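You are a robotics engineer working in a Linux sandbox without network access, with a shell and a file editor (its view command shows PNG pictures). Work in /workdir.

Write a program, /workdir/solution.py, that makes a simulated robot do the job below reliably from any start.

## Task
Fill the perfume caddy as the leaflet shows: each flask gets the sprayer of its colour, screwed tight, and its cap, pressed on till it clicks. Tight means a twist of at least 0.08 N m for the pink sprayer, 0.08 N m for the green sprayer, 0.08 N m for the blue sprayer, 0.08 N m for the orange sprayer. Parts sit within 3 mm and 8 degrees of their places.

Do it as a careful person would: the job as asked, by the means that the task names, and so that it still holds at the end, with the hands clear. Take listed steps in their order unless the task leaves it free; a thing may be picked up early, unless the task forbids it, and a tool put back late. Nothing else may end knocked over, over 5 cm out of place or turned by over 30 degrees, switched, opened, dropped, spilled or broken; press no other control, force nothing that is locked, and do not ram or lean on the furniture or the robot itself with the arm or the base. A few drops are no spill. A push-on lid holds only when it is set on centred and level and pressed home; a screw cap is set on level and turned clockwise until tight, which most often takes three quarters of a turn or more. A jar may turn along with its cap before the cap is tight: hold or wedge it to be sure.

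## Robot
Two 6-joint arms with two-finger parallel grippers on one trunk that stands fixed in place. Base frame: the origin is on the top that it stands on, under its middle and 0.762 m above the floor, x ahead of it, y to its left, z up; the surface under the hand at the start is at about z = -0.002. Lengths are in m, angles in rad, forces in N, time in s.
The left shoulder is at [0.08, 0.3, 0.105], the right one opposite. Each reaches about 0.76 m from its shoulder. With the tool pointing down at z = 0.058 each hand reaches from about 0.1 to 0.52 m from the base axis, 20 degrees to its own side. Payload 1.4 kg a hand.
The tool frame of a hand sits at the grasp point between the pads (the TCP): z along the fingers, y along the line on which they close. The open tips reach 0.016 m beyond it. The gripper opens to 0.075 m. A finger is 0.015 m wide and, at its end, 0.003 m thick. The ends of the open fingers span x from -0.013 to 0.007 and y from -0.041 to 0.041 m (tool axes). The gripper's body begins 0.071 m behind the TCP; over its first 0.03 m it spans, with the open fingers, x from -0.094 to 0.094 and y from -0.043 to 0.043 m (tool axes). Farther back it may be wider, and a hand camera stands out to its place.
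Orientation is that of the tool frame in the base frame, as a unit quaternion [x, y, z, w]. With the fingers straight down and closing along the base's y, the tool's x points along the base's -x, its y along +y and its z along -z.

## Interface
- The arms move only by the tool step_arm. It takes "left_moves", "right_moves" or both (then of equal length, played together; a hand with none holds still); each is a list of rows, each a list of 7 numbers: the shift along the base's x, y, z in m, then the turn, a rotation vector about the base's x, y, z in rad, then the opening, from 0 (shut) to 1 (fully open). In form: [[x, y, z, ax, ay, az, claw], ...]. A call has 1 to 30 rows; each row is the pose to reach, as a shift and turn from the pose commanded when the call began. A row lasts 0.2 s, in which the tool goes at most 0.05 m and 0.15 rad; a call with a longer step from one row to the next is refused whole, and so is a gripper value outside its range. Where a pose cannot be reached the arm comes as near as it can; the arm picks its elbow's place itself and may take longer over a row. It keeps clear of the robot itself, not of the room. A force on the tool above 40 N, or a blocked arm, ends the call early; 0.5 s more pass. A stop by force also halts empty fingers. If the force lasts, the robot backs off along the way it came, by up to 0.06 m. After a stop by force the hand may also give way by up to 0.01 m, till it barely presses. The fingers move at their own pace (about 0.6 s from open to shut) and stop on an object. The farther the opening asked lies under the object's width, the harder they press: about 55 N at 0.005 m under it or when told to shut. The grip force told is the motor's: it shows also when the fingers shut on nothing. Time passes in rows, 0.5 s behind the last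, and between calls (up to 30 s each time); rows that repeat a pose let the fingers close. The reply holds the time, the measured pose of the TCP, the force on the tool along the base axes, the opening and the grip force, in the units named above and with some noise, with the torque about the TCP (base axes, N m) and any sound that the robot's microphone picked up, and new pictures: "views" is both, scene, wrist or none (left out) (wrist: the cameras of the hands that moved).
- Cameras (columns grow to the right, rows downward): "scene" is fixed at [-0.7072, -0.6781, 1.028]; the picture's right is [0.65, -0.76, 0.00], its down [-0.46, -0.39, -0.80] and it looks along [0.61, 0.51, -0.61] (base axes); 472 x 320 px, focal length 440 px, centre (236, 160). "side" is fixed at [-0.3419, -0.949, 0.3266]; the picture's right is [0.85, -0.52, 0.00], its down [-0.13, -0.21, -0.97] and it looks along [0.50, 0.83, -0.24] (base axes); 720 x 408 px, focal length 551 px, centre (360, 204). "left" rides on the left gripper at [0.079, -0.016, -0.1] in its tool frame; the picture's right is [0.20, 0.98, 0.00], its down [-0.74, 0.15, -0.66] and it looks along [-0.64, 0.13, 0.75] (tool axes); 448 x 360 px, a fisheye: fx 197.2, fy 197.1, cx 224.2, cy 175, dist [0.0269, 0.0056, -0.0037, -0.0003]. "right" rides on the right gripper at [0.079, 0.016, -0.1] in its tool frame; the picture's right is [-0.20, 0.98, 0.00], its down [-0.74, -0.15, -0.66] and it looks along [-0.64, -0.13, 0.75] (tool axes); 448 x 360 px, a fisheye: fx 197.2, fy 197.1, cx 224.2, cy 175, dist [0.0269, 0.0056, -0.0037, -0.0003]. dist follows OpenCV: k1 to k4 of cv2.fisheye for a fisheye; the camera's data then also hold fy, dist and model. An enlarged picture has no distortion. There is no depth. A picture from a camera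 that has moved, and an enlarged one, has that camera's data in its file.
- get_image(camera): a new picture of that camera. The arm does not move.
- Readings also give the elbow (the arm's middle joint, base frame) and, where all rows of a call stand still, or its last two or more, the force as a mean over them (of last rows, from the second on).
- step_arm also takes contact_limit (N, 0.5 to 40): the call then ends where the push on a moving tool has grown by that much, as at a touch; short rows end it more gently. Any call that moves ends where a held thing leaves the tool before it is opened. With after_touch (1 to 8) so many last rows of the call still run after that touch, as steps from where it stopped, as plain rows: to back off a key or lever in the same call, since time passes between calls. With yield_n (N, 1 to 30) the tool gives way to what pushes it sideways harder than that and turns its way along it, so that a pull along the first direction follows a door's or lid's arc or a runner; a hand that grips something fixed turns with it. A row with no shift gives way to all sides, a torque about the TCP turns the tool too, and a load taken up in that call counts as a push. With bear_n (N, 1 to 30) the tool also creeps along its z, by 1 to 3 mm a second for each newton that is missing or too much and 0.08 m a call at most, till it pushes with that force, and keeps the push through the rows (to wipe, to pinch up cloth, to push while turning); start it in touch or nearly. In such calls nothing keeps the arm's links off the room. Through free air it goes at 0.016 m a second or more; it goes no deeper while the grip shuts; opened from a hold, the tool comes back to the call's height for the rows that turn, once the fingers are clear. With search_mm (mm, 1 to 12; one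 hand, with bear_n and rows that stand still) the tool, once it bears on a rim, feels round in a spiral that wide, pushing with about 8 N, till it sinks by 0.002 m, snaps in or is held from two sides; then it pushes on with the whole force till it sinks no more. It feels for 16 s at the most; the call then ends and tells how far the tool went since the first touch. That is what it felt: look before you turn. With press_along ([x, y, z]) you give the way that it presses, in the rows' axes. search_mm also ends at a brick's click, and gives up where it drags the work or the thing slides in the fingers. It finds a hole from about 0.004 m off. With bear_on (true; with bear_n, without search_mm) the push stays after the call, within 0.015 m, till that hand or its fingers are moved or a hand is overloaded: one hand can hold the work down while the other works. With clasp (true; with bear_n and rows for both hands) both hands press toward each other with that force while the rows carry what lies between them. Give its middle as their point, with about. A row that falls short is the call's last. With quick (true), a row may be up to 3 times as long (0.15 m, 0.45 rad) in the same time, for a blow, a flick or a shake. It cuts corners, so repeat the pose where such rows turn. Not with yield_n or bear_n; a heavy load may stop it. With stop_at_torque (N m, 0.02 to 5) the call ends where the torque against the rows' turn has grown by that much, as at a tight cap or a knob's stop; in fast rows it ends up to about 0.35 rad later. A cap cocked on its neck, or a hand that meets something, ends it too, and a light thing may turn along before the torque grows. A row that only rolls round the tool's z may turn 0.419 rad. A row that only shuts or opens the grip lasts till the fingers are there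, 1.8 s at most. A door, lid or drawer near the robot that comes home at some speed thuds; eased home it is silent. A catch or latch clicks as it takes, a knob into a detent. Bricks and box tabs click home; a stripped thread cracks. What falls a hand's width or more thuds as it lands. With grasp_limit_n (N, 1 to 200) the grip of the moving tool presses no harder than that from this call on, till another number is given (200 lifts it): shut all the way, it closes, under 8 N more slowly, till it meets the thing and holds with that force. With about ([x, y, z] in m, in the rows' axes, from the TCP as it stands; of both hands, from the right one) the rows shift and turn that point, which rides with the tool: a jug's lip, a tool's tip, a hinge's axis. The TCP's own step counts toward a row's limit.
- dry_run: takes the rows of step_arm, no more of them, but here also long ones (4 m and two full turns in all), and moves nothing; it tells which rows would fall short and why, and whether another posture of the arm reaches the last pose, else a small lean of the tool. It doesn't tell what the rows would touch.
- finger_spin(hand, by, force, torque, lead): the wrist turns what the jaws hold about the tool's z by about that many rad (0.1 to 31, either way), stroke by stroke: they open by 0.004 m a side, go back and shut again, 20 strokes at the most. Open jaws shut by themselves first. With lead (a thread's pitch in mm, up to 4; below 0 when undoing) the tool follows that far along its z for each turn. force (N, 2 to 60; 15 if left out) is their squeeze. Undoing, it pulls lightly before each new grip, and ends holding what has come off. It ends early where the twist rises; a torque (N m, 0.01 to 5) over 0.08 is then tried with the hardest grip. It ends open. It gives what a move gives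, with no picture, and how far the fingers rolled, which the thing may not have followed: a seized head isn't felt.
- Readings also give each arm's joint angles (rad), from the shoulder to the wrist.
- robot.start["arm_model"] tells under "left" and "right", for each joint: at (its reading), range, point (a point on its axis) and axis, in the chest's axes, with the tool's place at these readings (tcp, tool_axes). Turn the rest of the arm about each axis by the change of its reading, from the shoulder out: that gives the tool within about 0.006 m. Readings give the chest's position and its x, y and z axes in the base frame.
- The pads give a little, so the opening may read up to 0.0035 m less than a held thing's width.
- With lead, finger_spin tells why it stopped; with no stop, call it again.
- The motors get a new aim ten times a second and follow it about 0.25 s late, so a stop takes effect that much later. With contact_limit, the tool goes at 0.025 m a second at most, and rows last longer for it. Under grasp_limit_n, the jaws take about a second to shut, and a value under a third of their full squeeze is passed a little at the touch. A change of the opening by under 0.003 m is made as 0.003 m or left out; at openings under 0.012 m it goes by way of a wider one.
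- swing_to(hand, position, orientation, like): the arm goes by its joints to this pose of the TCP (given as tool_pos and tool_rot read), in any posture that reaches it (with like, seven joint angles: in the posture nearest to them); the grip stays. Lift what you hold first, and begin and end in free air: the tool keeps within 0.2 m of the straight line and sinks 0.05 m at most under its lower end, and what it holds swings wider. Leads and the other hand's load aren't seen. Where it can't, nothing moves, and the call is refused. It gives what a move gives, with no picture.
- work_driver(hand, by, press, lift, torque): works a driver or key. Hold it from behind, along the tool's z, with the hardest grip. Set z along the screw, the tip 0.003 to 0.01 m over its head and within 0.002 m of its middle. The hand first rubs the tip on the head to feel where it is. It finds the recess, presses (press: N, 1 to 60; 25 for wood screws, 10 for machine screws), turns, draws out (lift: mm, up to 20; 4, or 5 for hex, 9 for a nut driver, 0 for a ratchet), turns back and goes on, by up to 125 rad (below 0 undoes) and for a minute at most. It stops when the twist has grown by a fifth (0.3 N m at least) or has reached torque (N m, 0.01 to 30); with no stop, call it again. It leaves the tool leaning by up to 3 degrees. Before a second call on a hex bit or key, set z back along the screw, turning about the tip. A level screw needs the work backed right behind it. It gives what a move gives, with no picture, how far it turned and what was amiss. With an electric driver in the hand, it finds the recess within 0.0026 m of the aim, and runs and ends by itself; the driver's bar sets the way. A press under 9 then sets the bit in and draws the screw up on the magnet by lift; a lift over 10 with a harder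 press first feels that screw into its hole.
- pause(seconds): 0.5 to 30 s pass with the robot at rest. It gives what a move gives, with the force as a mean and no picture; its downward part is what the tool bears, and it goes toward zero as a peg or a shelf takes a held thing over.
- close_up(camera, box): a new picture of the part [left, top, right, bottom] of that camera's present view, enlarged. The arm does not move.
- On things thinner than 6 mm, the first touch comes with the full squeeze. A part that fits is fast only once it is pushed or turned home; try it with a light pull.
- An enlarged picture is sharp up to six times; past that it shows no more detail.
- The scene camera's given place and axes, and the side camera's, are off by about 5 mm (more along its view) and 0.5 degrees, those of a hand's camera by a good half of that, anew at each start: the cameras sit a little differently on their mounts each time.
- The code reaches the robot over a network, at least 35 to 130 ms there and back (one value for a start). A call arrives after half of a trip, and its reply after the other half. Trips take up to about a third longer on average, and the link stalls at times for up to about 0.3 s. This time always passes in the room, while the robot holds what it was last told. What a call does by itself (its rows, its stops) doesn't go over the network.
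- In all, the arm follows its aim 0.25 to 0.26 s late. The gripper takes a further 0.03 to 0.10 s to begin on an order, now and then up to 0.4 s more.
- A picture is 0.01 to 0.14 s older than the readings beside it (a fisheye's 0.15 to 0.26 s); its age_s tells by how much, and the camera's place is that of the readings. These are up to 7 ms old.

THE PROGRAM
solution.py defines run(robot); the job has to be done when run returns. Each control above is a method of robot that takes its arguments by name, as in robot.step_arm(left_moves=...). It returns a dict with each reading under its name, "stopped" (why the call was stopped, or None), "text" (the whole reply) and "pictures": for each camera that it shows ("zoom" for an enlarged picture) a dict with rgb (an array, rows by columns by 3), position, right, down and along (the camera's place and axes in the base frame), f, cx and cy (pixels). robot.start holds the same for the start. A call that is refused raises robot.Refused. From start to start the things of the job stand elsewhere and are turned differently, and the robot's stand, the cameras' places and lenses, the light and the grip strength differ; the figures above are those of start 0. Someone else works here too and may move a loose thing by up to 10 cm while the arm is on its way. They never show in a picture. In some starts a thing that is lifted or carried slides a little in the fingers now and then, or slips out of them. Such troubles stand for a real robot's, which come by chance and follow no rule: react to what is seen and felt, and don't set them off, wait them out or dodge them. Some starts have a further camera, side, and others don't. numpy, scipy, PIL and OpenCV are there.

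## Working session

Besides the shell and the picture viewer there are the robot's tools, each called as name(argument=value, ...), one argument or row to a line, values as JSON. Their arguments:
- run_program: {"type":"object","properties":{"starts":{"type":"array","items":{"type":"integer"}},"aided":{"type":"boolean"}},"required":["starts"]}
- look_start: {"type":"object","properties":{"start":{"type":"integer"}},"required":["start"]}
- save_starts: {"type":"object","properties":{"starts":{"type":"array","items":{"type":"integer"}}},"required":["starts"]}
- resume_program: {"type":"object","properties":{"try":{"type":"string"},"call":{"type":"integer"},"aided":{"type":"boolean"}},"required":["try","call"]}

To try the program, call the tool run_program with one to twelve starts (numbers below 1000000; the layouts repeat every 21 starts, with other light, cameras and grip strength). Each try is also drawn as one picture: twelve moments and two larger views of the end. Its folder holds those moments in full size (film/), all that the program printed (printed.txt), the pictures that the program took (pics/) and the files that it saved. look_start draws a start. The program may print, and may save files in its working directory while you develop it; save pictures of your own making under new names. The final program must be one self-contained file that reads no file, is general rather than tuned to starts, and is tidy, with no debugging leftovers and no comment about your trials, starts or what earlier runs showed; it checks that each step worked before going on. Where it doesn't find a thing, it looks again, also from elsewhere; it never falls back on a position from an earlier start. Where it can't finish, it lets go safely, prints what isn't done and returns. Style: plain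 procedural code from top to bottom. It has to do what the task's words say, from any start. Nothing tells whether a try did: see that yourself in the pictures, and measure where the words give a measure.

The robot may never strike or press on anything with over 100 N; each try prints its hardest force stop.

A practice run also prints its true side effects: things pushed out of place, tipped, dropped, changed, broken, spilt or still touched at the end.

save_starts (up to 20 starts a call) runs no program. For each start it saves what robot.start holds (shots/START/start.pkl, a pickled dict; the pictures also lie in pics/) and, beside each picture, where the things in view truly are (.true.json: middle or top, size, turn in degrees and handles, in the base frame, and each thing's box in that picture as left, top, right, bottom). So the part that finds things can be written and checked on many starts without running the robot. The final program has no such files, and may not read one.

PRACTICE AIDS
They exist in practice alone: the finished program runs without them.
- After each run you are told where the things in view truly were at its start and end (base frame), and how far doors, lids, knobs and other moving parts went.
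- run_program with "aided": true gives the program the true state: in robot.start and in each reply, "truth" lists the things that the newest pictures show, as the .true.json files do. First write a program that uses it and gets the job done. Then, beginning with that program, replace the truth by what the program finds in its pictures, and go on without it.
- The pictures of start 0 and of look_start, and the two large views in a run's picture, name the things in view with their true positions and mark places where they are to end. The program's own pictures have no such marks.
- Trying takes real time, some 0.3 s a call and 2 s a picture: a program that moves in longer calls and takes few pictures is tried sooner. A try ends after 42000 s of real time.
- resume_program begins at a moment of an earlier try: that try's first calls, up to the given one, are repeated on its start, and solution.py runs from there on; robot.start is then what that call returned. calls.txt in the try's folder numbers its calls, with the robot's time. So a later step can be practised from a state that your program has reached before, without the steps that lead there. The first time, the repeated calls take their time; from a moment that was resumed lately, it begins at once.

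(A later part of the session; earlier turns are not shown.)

```bash
cd /workdir && cat src/04_shapes.py src/05_edges.py src/06_calibration.py
```

```text
# ---------------------------------------------------------------- shapes (given in mm)

COLOURS = ("pink", "green", "blue", "orange")
PAINTS = (None, *COLOURS, "gold", "white", "black", "steel", "ground")


def box(x, y, z):
    return grid(x, y, z).reshape(-1, 3).astype(float)


def lathe(*profile, at=(0, 0), sides=24):
    """Corners of the body of revolution with the given (radius, height) pairs."""
    angles = np.arange(sides) * 2 * np.pi / sides
    return np.array([(at[0] + r * np.cos(a), at[1] + r * np.sin(a), z) for r, z in profile for a in angles])


def solid(corners, paint=None, opaque=True, spacing=3.0):
    """A convex piece. Its edge samples hold a point, a direction and both faces' normals."""
    corners = np.asarray(corners, float) * MM
    hull = ConvexHull(corners)
    samples = [np.zeros((0, 4, 3))]
    for (face, corner), other in np.ndenumerate(hull.neighbors):
        first, second = hull.equations[[face, other], :3]
        if spacing and other > face and first @ second < 0.9999:
            a, b = corners[np.delete(hull.simplices[face], corner)]
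            count = max(1, round(norm(b - a) / (spacing * MM)))
            if norm(b - a) > 0.3 * MM:
                samples.append([(a + (b - a) * (k + 0.5) / count, unit(b - a), first, second) for k in range(count)])
    middle = (corners.min(0) + corners.max(0)) / 2
    planes, bevels = np.unique(hull.equations.round(7) + 0.0, axis=0), unit(np.delete(box(*[(-1, 0, 1)] * 3), 13, 0))
    return Record(corners=corners, planes=planes, bounds=np.r_[planes, np.c_[bevels, -(corners @ bevels.T).max(0)]],
                  paint=paint, opaque=opaque, flat=np.ptp(corners, axis=0).min() < MM, samples=np.vstack(samples),
                  middle=middle, radius=norm(corners - middle).max())


def marking(corners, facing=1, spacing=3.0):
    """A flat outline on a top or bottom face, such as the mouth of a hole."""
    piece = solid(np.vstack([corners, corners - 0.02 * Z]), None, False, spacing)
    piece.samples = piece.samples[piece.samples[:, 2:, 2].max(1) > 0.9]
    piece.samples[:, 2:] = unit(facing * Z + 0.35 * np.cross(piece.samples[:, 1:2], [Z, -Z]))
    return piece


def make_body(name, solids, pose=np.eye(4), **more):
    counts = [len(piece.samples) for piece in solids]
    corners = np.vstack([piece.corners for piece in solids])
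    return Record(name=name, solids=solids, pose=pose, corners=corners, radius=norm(corners).max(),
                  samples=np.vstack([piece.samples for piece in solids]),
                  opaque=np.repeat([piece.opaque for piece in solids], counts),
                  paints=np.repeat([PAINTS.index(piece.paint) for piece in solids], counts), **more)


def placed(body, pose):
    return Record(**{**vars(body), "pose": pose})


def edge_clouds(bodies):
    return [to_world(body.pose, np.vstack([piece.corners, piece.samples[:, 0]]))
            for body in bodies for piece in body.solids]


def flask_solids(colour):
    label = box((14.1, 14.2), (-11, 11), (-0.55, 13.45))
    return [solid(box((-14, 14), (-14, 14), (-34, 24.5)), opaque=False, spacing=0),
            solid(lathe((7.3, 24.5), (7.3, 34)), opaque=False, spacing=0),
            solid(box((-11.6, 11.6), (-11.6, 11.6), (-26.5, 17.7)), colour),
            *[solid(label @ turn(Z, k * np.pi / 2), "white") for k in range(4)]]


def sprayer_solids(colour):
    return [solid(lathe((10.9, -8), (10.9, 8)), colour),
            solid(lathe((6.5, 8), (6.5, 21), (5.5, 22), sides=16), "steel"),
            solid(lathe((1.6, -54), (1.6, -8), sides=14), "white")]


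def cap_solids(colour):
    return [solid(lathe((12.55, -13.6), (12.55, 12.6), (11.3, 14)), colour),
            *[marking(lathe(rim), facing=-1) for rim in ((8.1, -13.6), (6.6, -12.3))]]


def funnel_solids(_):
    return [solid(lathe((16, -18), (16, -8.6), (3, 5.3), sides=36), "steel"),
            solid(lathe((3.05, 5.3), (3.05, 18), sides=14))]


def dropper_solids(_):
    return [solid(lathe((8.5, -5.3), (8.5, 5.6)), "gold"),
            solid(lathe((5.7, 5.6), (6.6, 10), (6.6, 22), (5.8, 25), (4.2, 26.7), (1, 27.5), sides=16), "black"),
            solid(lathe((3.6, -26.5), (3.6, -5.3), sides=14))]


def make_part(kind, colour=None):
    solids = dict(flask=flask_solids, sprayer=sprayer_solids, cap=cap_solids, funnel=funnel_solids,
                  dropper=dropper_solids)[kind](colour)
    return make_body(f"{colour} {kind}" if colour else kind, solids, None, kind=kind, colour=colour,
                     core=next(piece for piece in solids if piece.paint), missed=0, seated=False, fast=False,
                     tries=0, failed_picks=[])


POCKETS = dict(zip(COLOURS, (-117.0, -57.0, 3.0, 63.0)))
BOSS, HOLE = (120.0, -19.9), (120.0, 25.5)
CADDY_HALF, BOARD_HALF, BOARD_MIDDLE = (147.15, 42.7), (410, 125), (-92.5, 20)
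BOARD_TOP, TABLE_TOP = -28, -34
STANDS = [(-382, 105, 22), (-307, 105, 22), (-112, 105, 22), (-37, 105, 22), (113, 105, -4)]


def caddy_solids():
    return [solid(box(*np.outer(CADDY_HALF, (-1, 1)), (BOARD_TOP + 1, -0.7)), spacing=8),
            solid(lathe((13, 0), (13, 5), (11, 7), at=BOSS)),
            *[marking(lathe(rim, at=HOLE, sides=16)) for rim in ((5.7, 0), (4.15, -1.5))],
            *[marking(box((x - half, x + half), (-half, half), (z,)), spacing=5)
              for x in POCKETS.values() for half, z in ((16.2, 0), (14.7, -1.5))]]


def board_solids():
    corners = [lathe((12, TABLE_TOP), (12, BOARD_TOP), at=BOARD_MIDDLE + np.subtract(BOARD_HALF, 12) * (x, y), sides=12)
               for x in (-1, 1) for y in (-1, 1)]
    return [solid(np.vstack(corners), spacing=16),
            *[solid(box((x - 14, x + 14), (y - 14, y + 14), (BOARD_TOP, top)), spacing=8) for x, y, top in STANDS],
            *[marking(lathe((3, top - 1), at=(x, y), sides=12)) for x, y, top in STANDS[:4]]]


def ground_under(world, points):
    """Height of the table, the board or the caddy under the points."""
    on_board = (np.abs(to_local(world.board.pose, points)[..., :2] / MM - BOARD_MIDDLE) < BOARD_HALF).all(-1)
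    on_caddy = (np.abs(to_local(world.caddy.pose, points)[..., :2] / MM) < CADDY_HALF).all(-1)
    return world.board.pose[2, 3] + MM * np.select([on_caddy, on_board], [0, BOARD_TOP], TABLE_TOP)


def chest_solids():
    """The chest of drawers behind the board, with its handles and the leaflet on its easel."""
    handles = [np.vstack([box((-x, x), (y, 0), (z - 5, z + 5)) for x, y in ((54, -1), (40, -21), (18, -34))])
               for z in (12, 81)]
    leaflet = box((-210, 210), (0, 3), (-10, 292)) @ turn(X, 30 * DEG) + (0, -19, 140)
    return [*[solid(box((-165.5, 165.5), (0, 12), z), spacing=12) for z in ((-22, 43), (49, 113))],
            solid(box((-170, 170), (6, 220), (TABLE_TOP, 127)), spacing=0),
            solid(leaflet, spacing=12),
            solid(np.vstack([leaflet, box((-210, 210), (160,), (127,))]), opaque=False, spacing=0),
            *[solid(corners, opaque=False, spacing=0) for corners in handles]]


def shunned_solids():
    """Room beyond the board's far corners for things too tall or too clear for the survey to show."""
    return [solid(corners, opaque=False, spacing=0) for corners in (
        lathe((70, TABLE_TOP), (115, 100), (105, 360), at=(-618, 245), sides=12), box((80, 135), (190, 310), (TABLE_TOP, 2)))]


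def finger_piece(*sections):
    """Corners of a finger's stretch from (z, x of its slanted edge, thickness) sections."""
    return np.vstack([box((back, 7), (0, thickness), (z,)) for z, back, thickness in sections])


FINGER_SECTIONS = [(16, -4, 3), (-15, -33, 8), (-35, -57, 16), (-48, -95, 23), (-68, -95, 23)]
FINGERS = [make_body("finger", [solid(finger_piece(*pair) * [1, side, 1])
                                for pair in zip(FINGER_SECTIONS, FINGER_SECTIONS[1:])]) for side in (-1, 1)]
PALM = make_body("palm", [solid(box((-90, 9), (-45, 45), (-86, -66))),
                          solid(lathe((30, -190), (30, -86), at=(-44, 0), sides=12)),
                          solid(box((-91, -70), (-20, 20), (-113, -86)))])


def hand_bodies(pose, width):
    return [placed(PALM, pose)] + [placed(finger, pose @ frame(side * width / 2 * Y))
                                   for finger, side in zip(FINGERS, (-1, 1))]


def hidden(points, eye, bodies, margin=-0.25 * MM):
    """Which points have a body, grown by the margin, between them and the eye."""
    covered = np.zeros(len(points), bool)
    if not len(points):
        return covered
    middle = points.mean(0)
    spread = norm(points - middle).max() + margin
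    for body in bodies:
        if norm(np.cross(body.pose[:3, 3] - middle, unit(eye - middle))) > body.radius + spread:
            continue
        start, origin = to_local(body.pose, points), to_local(body.pose, eye)
        way = origin - start
        for piece in body.solids:
            if not piece.opaque:
                continue
            share = np.clip(dot(piece.middle - start, way) / dot(way, way), 0, 1)
            near = ~covered & (norm(start + share[:, None] * way - piece.middle) < piece.radius + margin)
            if near.any():
                height = start[near] @ piece.planes[:, :3].T + piece.planes[:, 3] - margin
                rate = way[near] @ piece.planes[:, :3].T + 1e-12
                enter = np.where(rate < 0, -height / rate, 0).max(1)
                covered[near] = np.where(rate > 0, -height / rate, 1).min(1) > np.maximum(enter, 0)
    return covered


def distance(body, points):
    """At least how far the points are outside the body; negative inside."""
    local = to_local(body.pose, points)
    return np.min([(local @ piece.bounds[:, :3].T + piece.bounds[:, 3]).max(-1) for piece in body.solids], 0)


# ---------------------------------------------------------------- matching shapes to pictures

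def outline(view, body, others=()):
    """The body's edge samples that the view shows, with their directions across the edges."""
    eye = view.pose[:3, 3]
    points, along, first, second = np.moveaxis(body.samples @ body.pose[:3, :3].T, 1, 0)
    points = points + body.pose[:3, 3]
    sight = unit(eye - points)
    facing = (dot(first, sight) > 0).astype(int) + (dot(second, sight) > 0)
    shown = ((facing == 1) | (facing == 2) & (dot(first, second) < 0.85)) & (np.abs(dot(along, sight)) < 0.95)
    shown &= in_picture(view, points)
    shown[shown] = ~hidden((points + 2 * MM * sight * ~body.opaque[:, None])[shown], eye, [body, *others])
    across = unit(np.cross(along, sight))
    across *= np.sign(dot(across, first + second))[:, None]
    return Record(points=points[shown], along=along[shown], across=across[shown], index=np.flatnonzero(shown),
                  paints=np.where(facing == 1, body.paints, 0)[shown],
                  grain=(norm(eye - points) / view.lens["f"])[shown])


STEPS, FAR_REACHES = np.linspace(-1, 1, 49), (16 * MM, 8 * MM, 4 * MM)


def edge_profiles(view, edges, reach):
    """How much the picture looks like the edge, at STEPS of the reach across each sample."""
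    middle = project(view, edges.points)
    across = project(view, edges.points + edges.across * reach) - middle
    along = project(view, edges.points + edges.along * 0.5 * MM) - middle
    pixels = middle[:, None] + across[:, None] * STEPS[:, None]
    rgb = np.mean([look_up(view.rgb, pixels + k * along[:, None]) for k in (-1, 0, 1)], 0, dtype=np.float32)
    step = reach * (STEPS[1] - STEPS[0])
    blur = max(1.0, 0.7 * np.median(edges.grain) / step)
    slope = norm(ndimage.gaussian_filter1d(np.log(rgb + 15), blur, axis=1, order=1, mode="nearest")) * 2.5 * blur
    before, after = np.roll(slope, 1, 1), np.roll(slope, -1, 1)
    peak = (slope > before) & (slope >= after) & (np.abs(STEPS) < 0.99)
    edges.offsets = reach * STEPS + peak * step * (after - before) / (4 * slope - 2 * (after + before) + 1e-9)
    edges.strength = peak * slope ** 2 / (slope ** 2 + 0.12 ** 2 + (0.3 * slope.max(1, keepdims=True)) ** 2)
    if edges.paints.any():
        paint = (look_up(paint_map(view), pixels.round()) >> edges.paints[:, None] & 1).astype(np.float32)
        paint, gap = ndimage.gaussian_filter1d(paint, 0.5 * MM / step, axis=1), round(1.3 * MM / step)
        inside, outside = [paint.take(np.arange(len(STEPS)) + shift, 1, mode="clip") for shift in (-gap, gap)]
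        fits = inside * (1 - outside * (edges.paints < PAINTS.index("white"))[:, None])
        edges.strength *= np.where(edges.paints[:, None], 0.2 + 0.8 * fits, 0.8)
    return edges


def gather_edges(views, body, reach, others=()):
    found = []
    for number, view in enumerate(views):
        edges = outline(view, body, others)
        if len(edges.points) > 5:
            edges.view = np.full(len(edges.points), number)
            found.append(vars(edge_profiles(view, edges, reach)))
    return Record(**{key: np.concatenate([each[key] for each in found]) for key in found[0]}) if found else None


def nearest_edges(edges, expected, tolerance):
    """Offset and weight of the best picture edge near where each sample is expected."""
    tolerance = np.hypot(tolerance, 0.7 * edges.grain)
    merit = edges.strength * np.exp(-0.5 * ((edges.offsets - expected[:, None]) / tolerance[:, None]) ** 2)
    best = np.arange(len(merit)), merit.argmax(1)
    return edges.offsets[best], merit[best]


def edge_noise(edges):
    return 4 * np.hypot(0.15 * MM, 0.4 * edges.grain)


def levers(edges, origin):
    return np.c_[edges.across, np.cross(edges.points - origin, edges.across)]


def refine(body, views, spread, reaches=(4 * MM, 2 * MM), others=()):
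    """Moves the body onto the edges in the views, about as far as the spread allows."""
    prior, support = body.pose, 0.0
    for reach in reaches:
        edges = gather_edges(views, body, reach, others)
        if edges is None:
            return 0.0
        slopes, step = levers(edges, body.pose[:3, 3]), np.zeros(6)
        for tolerance in np.geomspace(0.5, 0.12, 10) * reach:
            offsets, merit = nearest_edges(edges, slopes @ step, tolerance)
            weighted = slopes.T * merit / edge_noise(edges) ** 2
            step = np.linalg.solve(weighted @ slopes + np.diag(spread ** -2.0),
                                   weighted @ offsets - difference(body.pose, prior) / spread ** 2)
        body.pose, support = nudged(body.pose, step), merit.mean()
    return support


# ---------------------------------------------------------------- calibration

def make_stop(arm, views):
    """Pictures taken from one posture."""
    return Record(arm=arm, q=arm.driven, slack=np.zeros(6), views=views)


def camera_pose(stop, calibration):
    q = stop.q + stop.slack + joint_error(stop.q, calibration)
    return forward(nudged(stop.arm.given_base, calibration[BASE]), q) @ nudged(stop.arm.given_mount, calibration[MOUNT])


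def place_cameras(stops):
    for stop in stops:
        stop.pose = camera_pose(stop, stop.arm.calibration)
        for view in stop.views:
            view.pose = stop.pose


def linearise(stops):
    """How the cameras move with the arms' calibrations and the stops' joint slacks."""
    place_cameras(stops)
    arms, size = list({stop.arm.name: stop.arm for stop in stops}.values()), len(CALIBRATION_MEAN)
    shared, own = [], []
    for stop in stops:
        moved = np.array([camera_pose(stop, stop.arm.calibration + step) for step in 1e-6 * np.eye(size)])
        slopes = difference(moved, stop.pose).T / 1e-6
        shared.append([slopes * (arm is stop.arm) for arm in arms])
        own.append(slopes[:, OFFSETS])
    doubt = block_diag(*[arm.doubt for arm in arms], *[np.diag(JOINT_SLACK ** 2)] * len(stops))
    return Record(arms=arms, stops=stops, slopes=np.c_[np.block(shared), block_diag(*own)], prior=np.linalg.inv(doubt))


def adjust(chain, weight, pull):
    """One least-squares step, given the normal equations for the cameras' poses."""
    away = np.concatenate([arm.calibration - arm.belief for arm in chain.arms] + [stop.slack for stop in chain.stops])
    chain.doubt = np.linalg.inv(chain.slopes.T @ weight @ chain.slopes + chain.prior)
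    away += chain.doubt @ (chain.slopes.T @ pull - chain.prior @ away)
    shared, own = np.split(away, [-6 * len(chain.stops)])
    for arm, change in zip(chain.arms, np.split(shared, len(chain.arms))):
        set_calibration(arm, arm.belief + change)
    for stop, slack in zip(chain.stops, own.reshape(-1, 6)):
        stop.slack = slack
    place_cameras(chain.stops)


def adopt(chain):
    for arm, own in zip(chain.arms, np.arange(2 * len(CALIBRATION_MEAN)).reshape(2, -1)):
        arm.belief, arm.doubt = arm.calibration, chain.doubt[np.ix_(own, own)]


def features(view):
    """Distinctive spots, as rows of a ray, its uncertainty and a descriptor."""
    sift = cv2.SIFT_create(550, contrastThreshold=0.02, enable_precise_upscale=True)
    spots, looks = sift.detectAndCompute(cv2.cvtColor(view.rgb, cv2.COLOR_RGB2GRAY), None)
    if not len(spots):
        return np.zeros((0, 132), np.float32)
    rays, size = to_rays(view.lens, np.array([spot.pt for spot in spots])), np.array([spot.size for spot in spots])
    usable = in_picture(view, to_world(view.pose, rays)) & (size < 0.05 * view.lens["f"])
    rows = np.c_[rays, (0.15 + 0.06 * size) / view.lens["f"], np.sqrt(looks / looks.sum(1, keepdims=True))]
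    return rows[usable].astype(np.float32)


def match_stops(stops):
    """Pairs of rays from different stops that seem to show the same spot."""
    spots = [np.vstack([features(view) for view in stop.views]) for stop in stops]
    first, pairs = np.cumsum([0] + [len(rows) for rows in spots]), []
    for i, j in zip(*np.triu_indices(len(stops), 1)):
        if len(spots[i]) and len(spots[j]):
            likeness = spots[i][:, 4:] @ spots[j][:, 4:].T
            own, best = np.arange(len(likeness)), likeness.argmax(1)
            mutual, top = likeness.argmax(0)[best] == own, likeness.max(1)
            likeness[own, best] = 0
            pairs.append(np.c_[first[i] + own, first[j] + best][mutual & (1 - top < 0.62 * (1 - likeness.max(1)))])
    pairs, rows = np.vstack(pairs).T, np.vstack(spots)
    return Record(stop=np.searchsorted(first, pairs, "right") - 1, rays=rows[pairs, :3], noise=np.hypot(*rows[pairs, 3]),
                  repeats=np.bincount(pairs.ravel())[pairs].mean(0))


def meeting_terms(stops, matches, tolerance):
    """Normal equations for camera steps that make matched rays meet."""
    poses = np.array([stop.pose for stop in stops])[matches.stop]
    a, b = (poses[..., :3, :3] @ matches.rays[..., None])[..., 0]
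    apart = poses[1, :, :3, 3] - poses[0, :, :3, 3]
    scale = np.hypot(norm(np.cross(a, apart)), norm(np.cross(b, apart)))[:, None] / np.sqrt(2)
    normal = np.cross(a, b) / scale
    miss = dot(normal, apart)
    normal -= unit(apart) * dot(normal, unit(apart))[:, None]
    slopes, row = np.zeros((len(miss), len(stops), 6)), np.arange(len(miss))
    slopes[row, matches.stop[0]] = np.c_[-normal, np.cross(a, np.cross(b, apart)) / scale]
    slopes[row, matches.stop[1]] = np.c_[normal, np.cross(b, np.cross(apart, a)) / scale]
    slopes, noise = slopes.reshape(len(miss), -1), np.hypot(matches.noise, tolerance)
    weighted = slopes.T / (noise + miss ** 2 / noise / 4) ** 2 / matches.repeats
    return weighted @ slopes, -weighted @ miss


def align_stops(stops, matches):
    for tolerances in np.geomspace(0.06, 0.0003, 18).reshape(2, -1):
        chain = linearise(stops)
        for tolerance in tolerances:
            adjust(chain, *meeting_terms(stops, matches, tolerance))


def align_to_rig(stops, rig, reaches, matches=None, others=()):
    """Adjusts the calibrations till the edges of the rig's bodies lie on those in the pictures."""
    chain = linearise(stops)
    for reach in reaches:
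        seen = [(k, stop.pose, gather_edges(stop.views, body, reach, [*rig, *others]))
                for k, stop in enumerate(stops) for body in rig]
        for tolerance in np.geomspace(0.5, 0.12, 6) * reach:
            weights, pulls, merits = np.zeros((len(stops), 6, 6)), np.zeros((len(stops), 6)), [0.0]
            for k, pose, edges in seen:
                if edges is not None:
                    slopes = -levers(edges, pose[:3, 3])
                    expected = slopes @ difference(stops[k].pose, pose)
                    offsets, merit = nearest_edges(edges, expected, tolerance)
                    weighted = slopes.T * merit / edge_noise(edges) ** 2
                    weights[k] += weighted @ slopes
                    pulls[k] += weighted @ (offsets - expected)
                    merits.extend(merit)
            weight, pull = meeting_terms(stops, matches, 0) if matches else (0, 0)
            adjust(chain, weight + block_diag(*weights), pull + pulls.ravel())
    chain.support, chain.samples = np.mean(merits), len(merits)
    return chain


def colours_at(views, points):
    """Colours that the views show at the points; NaN where a view doesn't show them."""
    colours = np.full((len(views), len(points), 3), np.nan, np.float32)
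    for row, view in zip(colours, views):
        shown = in_picture(view, points)
        row[shown] = look_up(view.rgb, project(view, points[shown]))
    return colours


def find_bar(views):
    """The two poses, end for end, at which the caddy best fits a white bar on a dark ground."""
    cell = 4 * MM
    places = grid(np.arange(0.05, 0.65, cell), np.arange(-0.6, 0.6, cell), [-0.005 - TABLE_TOP * MM])[:, :, 0]
    whiteness = np.ma.median(np.ma.masked_invalid(colours_at(views, places.reshape(-1, 3)).min(-1)), 0)
    whiteness = np.log(15 + whiteness.filled(np.ma.median(whiteness))).reshape(places.shape[:2])
    around, yaws, scores = grid(*[np.arange(-45, 46) * cell] * 2, [0])[:, :, 0], np.arange(0, 180, 2) * DEG, []
    for yaw in yaws:
        beyond = (np.abs(around @ turn(Z, yaw))[..., :2] - np.array(CADDY_HALF) * MM).max(-1)
        inside, rim = beyond < 0, (beyond >= 0) & (beyond < 0.02)
        scores.append(cv2.filter2D(whiteness, -1, inside / inside.sum() - rim / rim.sum()))
    best = np.unravel_index(np.argmax(scores), np.shape(scores))
    return frame(places[best[1:]], turn(Z, yaws[best[0]] + np.array([0, np.pi])))


def find_rig(views):
    """The pose of the caddy and the board that it stands on."""
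    model, spread = make_body("rig", caddy_solids() + board_solids()), np.array([0.01, 0.01, 0.01, 0.01, 0.01, 0.03])
    rig = max([placed(model, pose) for pose in find_bar(views)], key=lambda each: refine(each, views, spread, FAR_REACHES))
    return frame(rig.pose[:3, 3], turn(Z, heading(rig.pose[:3, 0])))
```

```bash
cd /workdir && cat src/07_finding.py src/08_room.py
```

```text
# ---------------------------------------------------------------- finding the things

CELL, SPACE_LOW, SPACE_HIGH = 5 * MM, np.array([-0.62, -0.2, -0.026]), np.array([0.42, 0.3, 0.06])


def find_chest(views, rig):
    """Looks for the chest along the board's far side."""
    model = make_body("chest", chest_solids())
    chests = [placed(model, rig[0].pose @ frame([x, y, 0])) for x in np.arange(-0.27, 0, 0.03) for y in (0.17, 0.2)]
    spread = np.array([0.02, 0.02, 0.001, 0.001, 0.001, 0.05])
    chest = max(chests, key=lambda each: refine(each, views, spread, (0.024, 0.008), rig))
    refine(chest, views, spread, (0.006,), rig)
    return chest


def learn_light(arm, views, origin):
    """Notes how this arm's camera renders the caddy, the board and the table."""
    def typical(xs, ys, z):
        points = to_world(origin, box(xs, ys, (z,)) * MM)
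        return np.nanmedian(colours_at([view for view in views if view.arm is arm], points), (0, 1))
    white = typical(range(-140, 100, 10), (-35, -25, 25, 35), 0)
    arm.light = Record(white=white, board=typical(range(-480, 300, 20), (-90, -70, 70), BOARD_TOP) / white,
                       table=typical(range(-480, 300, 20), (-140, -120), TABLE_TOP) / white)


def paint_map(view):
    """For each pixel, one bit for every paint that it could show."""
    if not hasattr(view, "paints"):
        light, focal = view.arm.light, view.lens["f"]
        rgb = cv2.GaussianBlur(view.rgb.astype(np.float32) + 1, (0, 0), 0.3 + focal / 600) / light.white
        hue, depth, value = cv2.split(cv2.cvtColor(rgb, cv2.COLOR_RGB2HSV))
        tint = rgb / (rgb @ np.ones((3, 1), np.float32))
        board, table = [np.abs(tint - ground / ground.sum()) @ np.ones(3, np.float32) < limit
                        for ground, limit in ((light.board, 0.055), (light.table, 0.11))]
        shade = np.log(value + 0.1)
        detail = cv2.GaussianBlur(np.abs(shade - cv2.GaussianBlur(shade, (0, 0), focal / 100)), (0, 0), focal / 150)
        detail = np.minimum(500 * detail, 255).astype(np.uint8)
        busy = detail > 12 + 1.5 * cv2.medianBlur(detail, int(min(focal / 4, 250)) | 1)
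        warm = depth > 1.15 - light.table.min() / light.table.max()
        grey = (depth < 0.3) & ~board & ~table
        masks = dict(pink=(hue > 315) & (depth > 0.3), green=(abs(hue - 125) < 30) & (depth > 0.3),
                     blue=(abs(hue - 217) < 16) & (depth > 0.45), orange=(abs(hue - 25) < 16) & warm,
                     gold=(abs(hue - 37) < 17) & (warm | busy & (depth > 0.5)), white=grey & (value > 0.7 * light.board.max()),
                     black=grey & (value < 0.8 * light.board.max()), steel=(grey | busy & (depth < 0.5)) & ~((abs(hue - 150) < 45) & (depth > 0.15)),
                     ground=(board | table) & ~busy)
        view.paints = sum(mask.astype(np.uint16) << PAINTS.index(paint) for paint, mask in masks.items())
    return view.paints


def painted(view, *paints):
    return (paint_map(view) & sum(1 << PAINTS.index(paint) for paint in set(paints)) > 0) * view.clear.astype(np.float32)


def paint_votes(views, points, others=()):
    """For each paint and point, how many views show that paint there; row 0 counts all views."""
    votes = np.zeros((len(PAINTS), len(points)), np.int16)
    for view in views:
        local = to_local(view.pose, points).astype(np.float32)
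        ahead = np.flatnonzero(local[:, 2] > 0.02)
        bits = look_up((paint_map(view) | 1) * view.clear, to_pixels(view.lens, local[ahead]).round())
        bits[hidden(points[ahead], view.pose[:3, 3], others, 1 * MM)] = 0
        votes[:, ahead] += (bits >> np.arange(len(PAINTS), dtype=np.uint16)[:, None] & 1).astype(np.int16)
    return votes


def paint_space(views, world):
    """Cells over the table, and for each paint the share of the views that show it there."""
    cells = grid(*[np.arange(low, high, CELL) for low, high in zip(SPACE_LOW, SPACE_HIGH)])
    points = to_world(world.origin, cells.reshape(-1, 3))
    votes = paint_votes(views, points)
    filled = (votes[0] >= 2) & (votes[PAINTS.index("ground")] < 0.4 * votes[0])
    filled[filled] = distance(world.chest, points[filled]) > 4 * MM
    votes[:, ~filled] = 0
    votes[:, filled] = paint_votes(views, points[filled], [world.board, world.caddy, world.chest])
    votes[PAINTS.index("ground")] = votes[0] - votes[PAINTS.index("ground")]
    return dict(zip(PAINTS, (votes / (votes[0] + np.float32(1))).reshape((-1,) + cells.shape[:3])))


def blobs(share):
    """Middles of the compact blobs in a paint's shares, in the cells' frame, the strongest first."""
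    weight = share ** 3
    mass = ndimage.gaussian_filter(weight, 1.2) - 1.5 * ndimage.gaussian_filter(weight, (4, 4, 1.2))
    peaks = np.argwhere((mass == ndimage.maximum_filter(mass, 3)) & (mass > 0.01))
    cells, middles = np.argwhere(weight > 0.005), []
    for middle in sorted(peaks, key=lambda peak: -mass[tuple(peak)])[:60]:
        near = cells[norm(cells - middle) < 8]
        for _ in range(3):
            middle = np.average(near, 0, weight[tuple(near.T)] * np.exp(-(norm(near - middle) / 2.6) ** 4))
        if all(norm(middle - other) > 2.5 for other in middles):
            middles.append(middle)
    return [SPACE_LOW + CELL * middle for middle in middles]


def pointing(axes):
    """Rotations that bring z onto the axes and keep y level."""
    return turn(Z, heading(axes)) @ turn(Y, np.arccos(np.clip(axes[..., 2], -1, 1)))


def rested(world, part, poses):
    """The poses lowered or raised till the part touches the ground."""
    corners = to_world(poses, part.corners)
    inner = 0.7 * corners + 0.3 * poses[..., None, :3, 3]
    return shifted(poses, (ground_under(world, inner) - corners[..., 2]).max(-1)[..., None] * Z)


def filling(part, views, poses, shifts):
    """For each pose and shift, how well the outlines of the part's pieces enclose their paints."""
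    scores = []
    for piece in part.solids:
        if not piece.paint or piece.flat:
            continue
        corners = to_world(poses, piece.corners[::1 + len(piece.corners) // 40])
        middle, score = corners.mean((0, 1)), 0
        for view in views:
            around = turn(Z, np.arange(8) * np.pi / 4)[:, 0] @ pointing(unit(view.pose[:3, 3] - middle)).T
            rim = np.take_along_axis(corners, (corners @ around.T).argmax(1)[..., None], 1)
            rim, around = (rim + np.roll(rim, 1, 1)) / 2, unit(around + np.roll(around, 1, 0))
            moves, own = project(view, middle + shifts) - project(view, middle), painted(view, piece.paint)
            inside, outside = [project(view, rim + gap * MM * around)[:, None] + moves[:, None]
                               for gap in (-1.5, 6 if piece.paint == "steel" else 3)]
            covered = (own + painted(view, *[other.paint for other in part.solids])) / 2 if piece is part.core else own
            score += (look_up(covered, inside) - 0.8 * look_up(own, outside)).mean(-1) / len(views)
        scores.append(np.maximum(score, 0) + 0.1)
    return np.prod(scores, 0) ** (1 / len(scores))


def likely_poses(world, part, views, middle):
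    """Ways in which the part could stand or lie with its main piece near the middle, and a score."""
    tilts = dict(sprayer=np.arange(8, 125, 8), dropper=[80, 100], funnel=[15, 115], cap=[18, 90, 180]).get(part.kind, [90])
    headings = np.arange(0, 360, 6 if part.kind == "sprayer" else 12) * DEG
    upright = turn(Z, np.arange(0, 90, 22.5 if part.kind == "flask" else 90) * DEG)
    turns = np.vstack([upright, *(turn(Z, headings)[:, None] @ turn(Y, np.multiply(tilts, DEG)))])
    poses = frame(middle, turns) @ frame(-part.core.middle)
    if part.kind == "sprayer":
        shifts = box(*[(-3, 0, 3)] * 3) * MM
    else:
        poses, shifts = rested(world, part, poses), box(*[np.linspace(-9, 9, 7)] * 2, (0,)) * MM
    scores = filling(part, views, poses, shifts)
    poses, scores = shifted(poses, shifts[scores.argmax(1)]), scores.max(1)
    best, chosen = scores.max(), list(poses[:len(upright)])
    while len(chosen) < 7:
        scores -= poses[:, :3, 2] @ chosen[-1][:3, 2] > np.cos(17 * DEG)
        chosen.append(poses[scores.argmax()])
    return best, chosen


def best_views(views, point, others, count):
    """The sharpest views of a point, each from another place."""
    chosen = []
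    for view in sorted(views, key=lambda each: norm(each.pose[:3, 3] - point) / each.lens["f"]):
        eye = view.pose[:3, 3]
        if len(chosen) < count and all(norm(eye - other.pose[:3, 3]) > MM for other in chosen) \
                and in_picture(view, point + box(*[(-9, 9)] * 3) * MM).mean() > 0.7 and not hidden(point[None], eye, others):
            chosen.append(view)
    return chosen


def likeness(part, views, others):
    """How well the views show every paint of the part where it is placed, from 0 to 1."""
    edges = gather_edges(views, part, 3 * MM, others)
    if edges is None:
        return 0.0
    _, merit = nearest_edges(edges, 0 * edges.grain, 0.6 * MM)
    paints = part.paints[edges.index]
    counts = np.bincount(paints)
    means = (np.bincount(paints, merit) + 1.5) / (counts + 10)
    top = max(to_world(part.pose, part.corners)[:, 2]) - part.pose[2, 3]
    votes = paint_votes(views, part.pose[:3, 3] + top * Z + box((-6, 0, 6), (-6, 0, 6), (25,)) * MM)
    taller = len(views) > 3 and not votes[PAINTS.index("ground")].all()
    return np.exp(np.average(np.log(means), weights=np.sqrt(counts))) * (1 - 0.25 * taller)


def fit_part(part, poses, views, others):
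    """The part at the best of the poses after refinement, with its likeness."""
    spread, tries = np.repeat([4 * MM, 0.2], 3), [placed(part, pose) for pose in poses]
    for count, reaches, keep in ((5, (5 * MM,), 3), (9, (4 * MM, 2.5 * MM), 1)):
        for each in tries:
            refine(each, views[:count], spread, reaches, others)
            each.likeness = likeness(each, views[:count], others)
        tries = sorted(tries, key=lambda each: -each.likeness)[:keep]
    return tries[0]


def others_than(world, *parts):
    return [body for body in (world.board, world.caddy, world.chest, world.shunned, *world.parts)
            if body.pose is not None and all(body is not part for part in parts)]


def sightings(world, part, views, space):
    """Fits of the part to the likeliest blobs that no other thing accounts for, the best first."""
    others, tries = others_than(world, part), []
    covered = sum(space[paint] for paint in {piece.paint for piece in part.solids} - {None})
    for middle in blobs(np.minimum(np.minimum(covered, space[None]), 1.4 * space[part.core.paint])):
        point = to_world(world.origin, middle)
        if len(tries) < 16 and all(distance(body, point) > 0 for body in others):
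            near = best_views(views, point, others, 9)
            if near:
                tries.append((*likely_poses(world, part, near[:6], point), near))
    tries.sort(key=lambda each: -each[0])
    return sorted([fit_part(part, poses, near, others) for _, poses, near in tries[:4]], key=lambda fit: -fit.likeness)


def note_clutter(world, space):
    """Whatever else stands on the table: cells never seen as ground, from the table up."""
    solid_cells = (space["ground"] > 0.88 * space[None]) & (space[None] > 0.7)
    world.clutter = np.cumprod(solid_cells, 2).astype(bool) & solid_cells[..., :3].all(2, keepdims=True)
    sort_out_clutter(world)


def sort_out_clutter(world):
    """Takes the known things out of the clutter, and measures the room around the rest."""
    points = to_world(world.origin, SPACE_LOW + CELL * np.argwhere(world.clutter[..., :1]))
    known = np.min([distance(body, points) for body in others_than(world)], 0) < 12 * MM
    for arm in world.arms:
        known |= norm((points - arm.base[:3, 3])[:, :2]) < 0.15
    world.clutter[world.clutter[..., 0]] &= ~known[:, None]
    world.room = CELL * ndimage.distance_transform_edt(~np.pad(world.clutter, ((0, 0), (0, 0), (0, 14))))


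# ---------------------------------------------------------------- keeping clear

def finger_balls():
    """Rows of (x, y, z, radius) in mm that fill a finger."""
    balls, z = [], 14.5
    while z > -62:
        back, thickness = [np.interp(z, *np.array(FINGER_SECTIONS)[::-1, [0, k]].T) for k in (1, 2)]
        radius, step = thickness / 2, max(3.2, 0.6 * thickness)
        balls += [(x, radius, z, radius + 0.03 * (16 - z))
                  for x in np.linspace(back + radius, 7 - radius, int((7 - back - thickness) / step) + 2)]
        z -= step
    return np.array(balls)


FINGER_BALLS = finger_balls() * MM
PALM_BALLS = MM * np.vstack([np.c_[box(np.linspace(-80, 0, 6), np.linspace(-35, 35, 5), (-77,)), np.full(30, 13)],
                             [(-44, 0, z, 35) for z in (-105, -130, -155, -180)], [(-78, 0, -100, 23)]])


def hand_balls(arm, width):
    camera = np.linspace((87, -17 * arm.side, -110, 21), (0, -17 * arm.side, -135, 14), 6) * MM
    return np.vstack([PALM_BALLS, camera, *[(FINGER_BALLS + (0, width / 2, 0, 0)) * (1, side, 1, 1) for side in (-1, 1)]])


def part_balls(part, pose):
    """Balls that fill a part, with the part at this pose."""
    balls = []
    for piece in part.solids[:3]:
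        low, high = piece.corners[:, 2].min(), piece.corners[:, 2].max()
        radius = norm(piece.corners[:, :2]).max()
        ball = min(radius, 5 * MM, (high - low) / 2)
        heights = np.linspace(low + ball, high - ball, int((high - low) / (6 * MM)) + 1)
        points = lathe(*[(radius - ball, z) for z in heights], sides=8 if radius > ball else 1)
        balls.append(np.c_[to_world(pose, points), np.full(len(points), ball)])
    return np.vstack(balls)


def limb_balls(arm, q):
    """Middles and radii of balls along the wrist, the forearm and the upper arm."""
    shoulder, elbow, end, wrist, link = arm_points(q)
    middles = np.concatenate([np.linspace(wrist + 0.063 * link[..., 0], wrist, 3), [(wrist + end) / 2 + 0.035 * link[..., 0]],
                              np.linspace(end, elbow, 8), np.linspace(elbow, shoulder, 7), [shoulder - 0.03 * Z]])
    return to_world(arm.base, np.moveaxis(middles, 0, -2)), np.repeat([0.04, 0.042, 0.048], [4, 8, 8])


def arm_balls(arm, q, balls):
    """Middles and radii of the balls of a whole arm, given those that ride with its tool."""
    limbs, radii = limb_balls(arm, q)
    return np.concatenate([to_world(forward(arm.base, q), balls[:, :3]), limbs], -2), np.r_[balls[:, 3], radii]


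def room_around(world, points, radii, bodies, enough=0.02):
    """How far balls are from the table, the clutter and the bodies, up to `enough`."""
    local = to_local(world.origin, points)
    room = np.minimum(local[:, 2] - TABLE_TOP * MM, norm(points[:, :2]) - 0.07) - radii
    cells = np.round((local - SPACE_LOW) / CELL).astype(int)
    inside = np.flatnonzero(((cells >= 0) & (cells < world.room.shape)).all(1))
    room[inside] = np.minimum(room[inside], world.room[tuple(cells[inside].T)] - radii[inside])
    lows, highs = [np.ascontiguousarray(local.T + way * (radii + enough)) for way in (-1, 1)]
    least, most = lows.min(1), highs.max(1)
    for body in bodies:
        pose = invert(world.origin) @ body.pose
        for pieces in [body.solids] if body.radius < 0.1 else [[piece] for piece in body.solids if not piece.flat]:
            corners = to_world(pose, np.vstack([piece.corners for piece in pieces]))
            low, high = corners.min(0), corners.max(0)
            if (least < high).all() and (most > low).all():
                near = np.flatnonzero(((lows < high[:, None]) & (highs > low[:, None])).all(0))
                apart = distance(Record(pose=pose, solids=pieces), local[near]) - radii[near]
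                room[near] = np.minimum(room[near], apart)
    return np.minimum(room, enough)


def room_for(world, balls, poses, bodies):
    """For each pose, the least room around balls that ride with it."""
    middles = to_world(poses, balls[:, :3])
    room = room_around(world, middles.reshape(-1, 3), np.resize(balls[:, 3], middles.size // 3), bodies)
    return room.reshape(middles.shape[:-1]).min(-1)


PARKING_ROOM = make_body("parking room", [solid(box((-190, 320), (-80, 80), (-110, 450)), spacing=0)])


def parking_room(arm):
    """The room that the arm takes up while it waits, turned away from the work."""
    return placed(PARKING_ROOM, arm.base @ frame(rotation=turn(Z, 65 * DEG * arm.side)))


def parking_joints(arm):
    return inverse(arm.base, parking_room(arm).pose @ tool_pose([0.17, 0, 0.045]))


def riding_balls(arm):
    balls = hand_balls(arm, max(arm.width, arm.opening))
    return np.vstack([balls, part_balls(arm.held, arm.grip)]) if arm.held else balls


def ease(q):
    """How far the arm is from an awkward posture: stretched, drawn over its base, or with the hand high or upturned."""
    pose, wrist = forward(np.eye(4), q), arm_points(q)[3]
    out = dot(wrist, turn(Z, q[:, 0])[..., 0])
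    return np.min([0.2 * (q[:, 2] - 0.4), out - 0.06, 0.17 - pose[:, 2, 3], -0.1 * pose[:, 2, 2]], 0)


def clearance(world, arm, q, balls, bodies, other=None):
    """For each row of joint angles, how far the arm stays from the things, itself and the other arm."""
    room = np.full(len(q), -0.05)
    possible = joint_room(arm, q) > -0.1
    if possible.any():
        middles, radii = arm_balls(arm, q[possible], balls)
        around = room_around(world, middles.reshape(-1, 3), np.tile(radii, len(middles)), bodies).reshape(-1, len(radii))
        if other:
            centres, sizes = arm_balls(other, joints(other), riding_balls(other))
            for size in np.unique(np.ceil(sizes / 0.012)):
                alike = np.ceil(sizes / 0.012) == size
                apart, _ = cKDTree(centres[alike]).query(middles, distance_upper_bound=0.1 + sizes[alike].max())
                around = np.minimum(around, apart - radii - sizes[alike].max() - 0.025)
        outer = np.flatnonzero(radii[:len(balls) + 4] > 10 * MM)
        inner = middles[:, None, -7:] - np.outer(np.arange(7) == 6, 0.03 * Z)
        own = norm(middles[:, outer, None] - inner) - radii[outer, None] - np.repeat([0.045, 0.055, 0.085], [4, 2, 1])
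        room[possible] = np.min([around.min(1), own.min((1, 2)), ease(q[possible])], 0)
    return room


def span(change):
    """About how far a change of the joint angles moves the hand."""
    return norm(change * [0.35, 0.35, 0.35, 0.25, 0.18, 0.13])


def plan_path(world, arm, goal):
    """Joint angles to pass through on a clear way to the goal, or None.

    Two random trees grow from the ends till they meet, and the way found is pulled taut. The margin
    that is kept widens from what the ends have, so that the hand can leave and enter tight places.
    """
    ends = np.array([joints(arm), goal])
    around = riding_balls(arm), others_than(world, arm.held), arm.other
    at_ends = clearance(world, arm, ends, *around) - 1.5 * MM
    low, high = JOINT_LOW + arm.calibration[OFFSETS] + 0.06, JOINT_HIGH + arm.calibration[OFFSETS] - 0.06

    def clear_stretch(start, end):
        q = np.linspace(start, end, int(span(end - start) / 0.008) + 2)[1:]
        needed = np.minimum(margin, (at_ends + 10 * margin * span(q[:, None] - ends)).min(1))
        count = np.cumprod(clearance(world, arm, q, *around) >= needed).sum()
        return q[:count], count == len(q)

    def taut(way):
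        path = way[:1]
        while len(way) > 1:
            way = way[next(k for k in range(len(way))[::-1] if k == 1 or clear_stretch(way[0], way[k])[1]):]
            path.append(way[0])
        for k in 16 * list(range(1, len(path) - 1)):
            before, after = path[k - 1], path[k + 1]
            nearer = path[k] + (before + (after - before) * RANDOM.uniform() - path[k]) * RANDOM.uniform(0, 1, 6) ** 2
            if span(nearer - [before, after]).sum() < span(path[k] - [before, after]).sum() \
                    and clear_stretch(before, nearer)[1] and clear_stretch(nearer, after)[1]:
                path[k] = nearer
        return path

    for margin in (0.019, 0.012, 0.006):
        trees = [[[ends[0]]], [[ends[1]]]]
        for tried in range(200):
            aim = ends[0] + (goal - ends[0]) * np.clip(RANDOM.uniform(-0.5, 1.5) + RANDOM.normal(0, 0.2, 6), 0, 1)
            aim = np.clip(aim + RANDOM.normal(0, 0.15 + tried / 400, 6) - 0.2 * np.eye(6)[1], low, high) if tried else goal
            for tree in trees if tried % 2 == 0 else trees[::-1]:
                branch = min(tree, key=lambda each: span(each[-1] - aim))
                stretch, whole = clear_stretch(branch[-1], aim)
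                aim = stretch[-1 if whole else len(stretch) * 2 // 3] if len(stretch) else branch[-1]
                tree.append(branch + [aim])
            if whole:
                return taut(taut(trees[0][-1] + trees[1][-1][-2::-1]))[1:]
    return None
```

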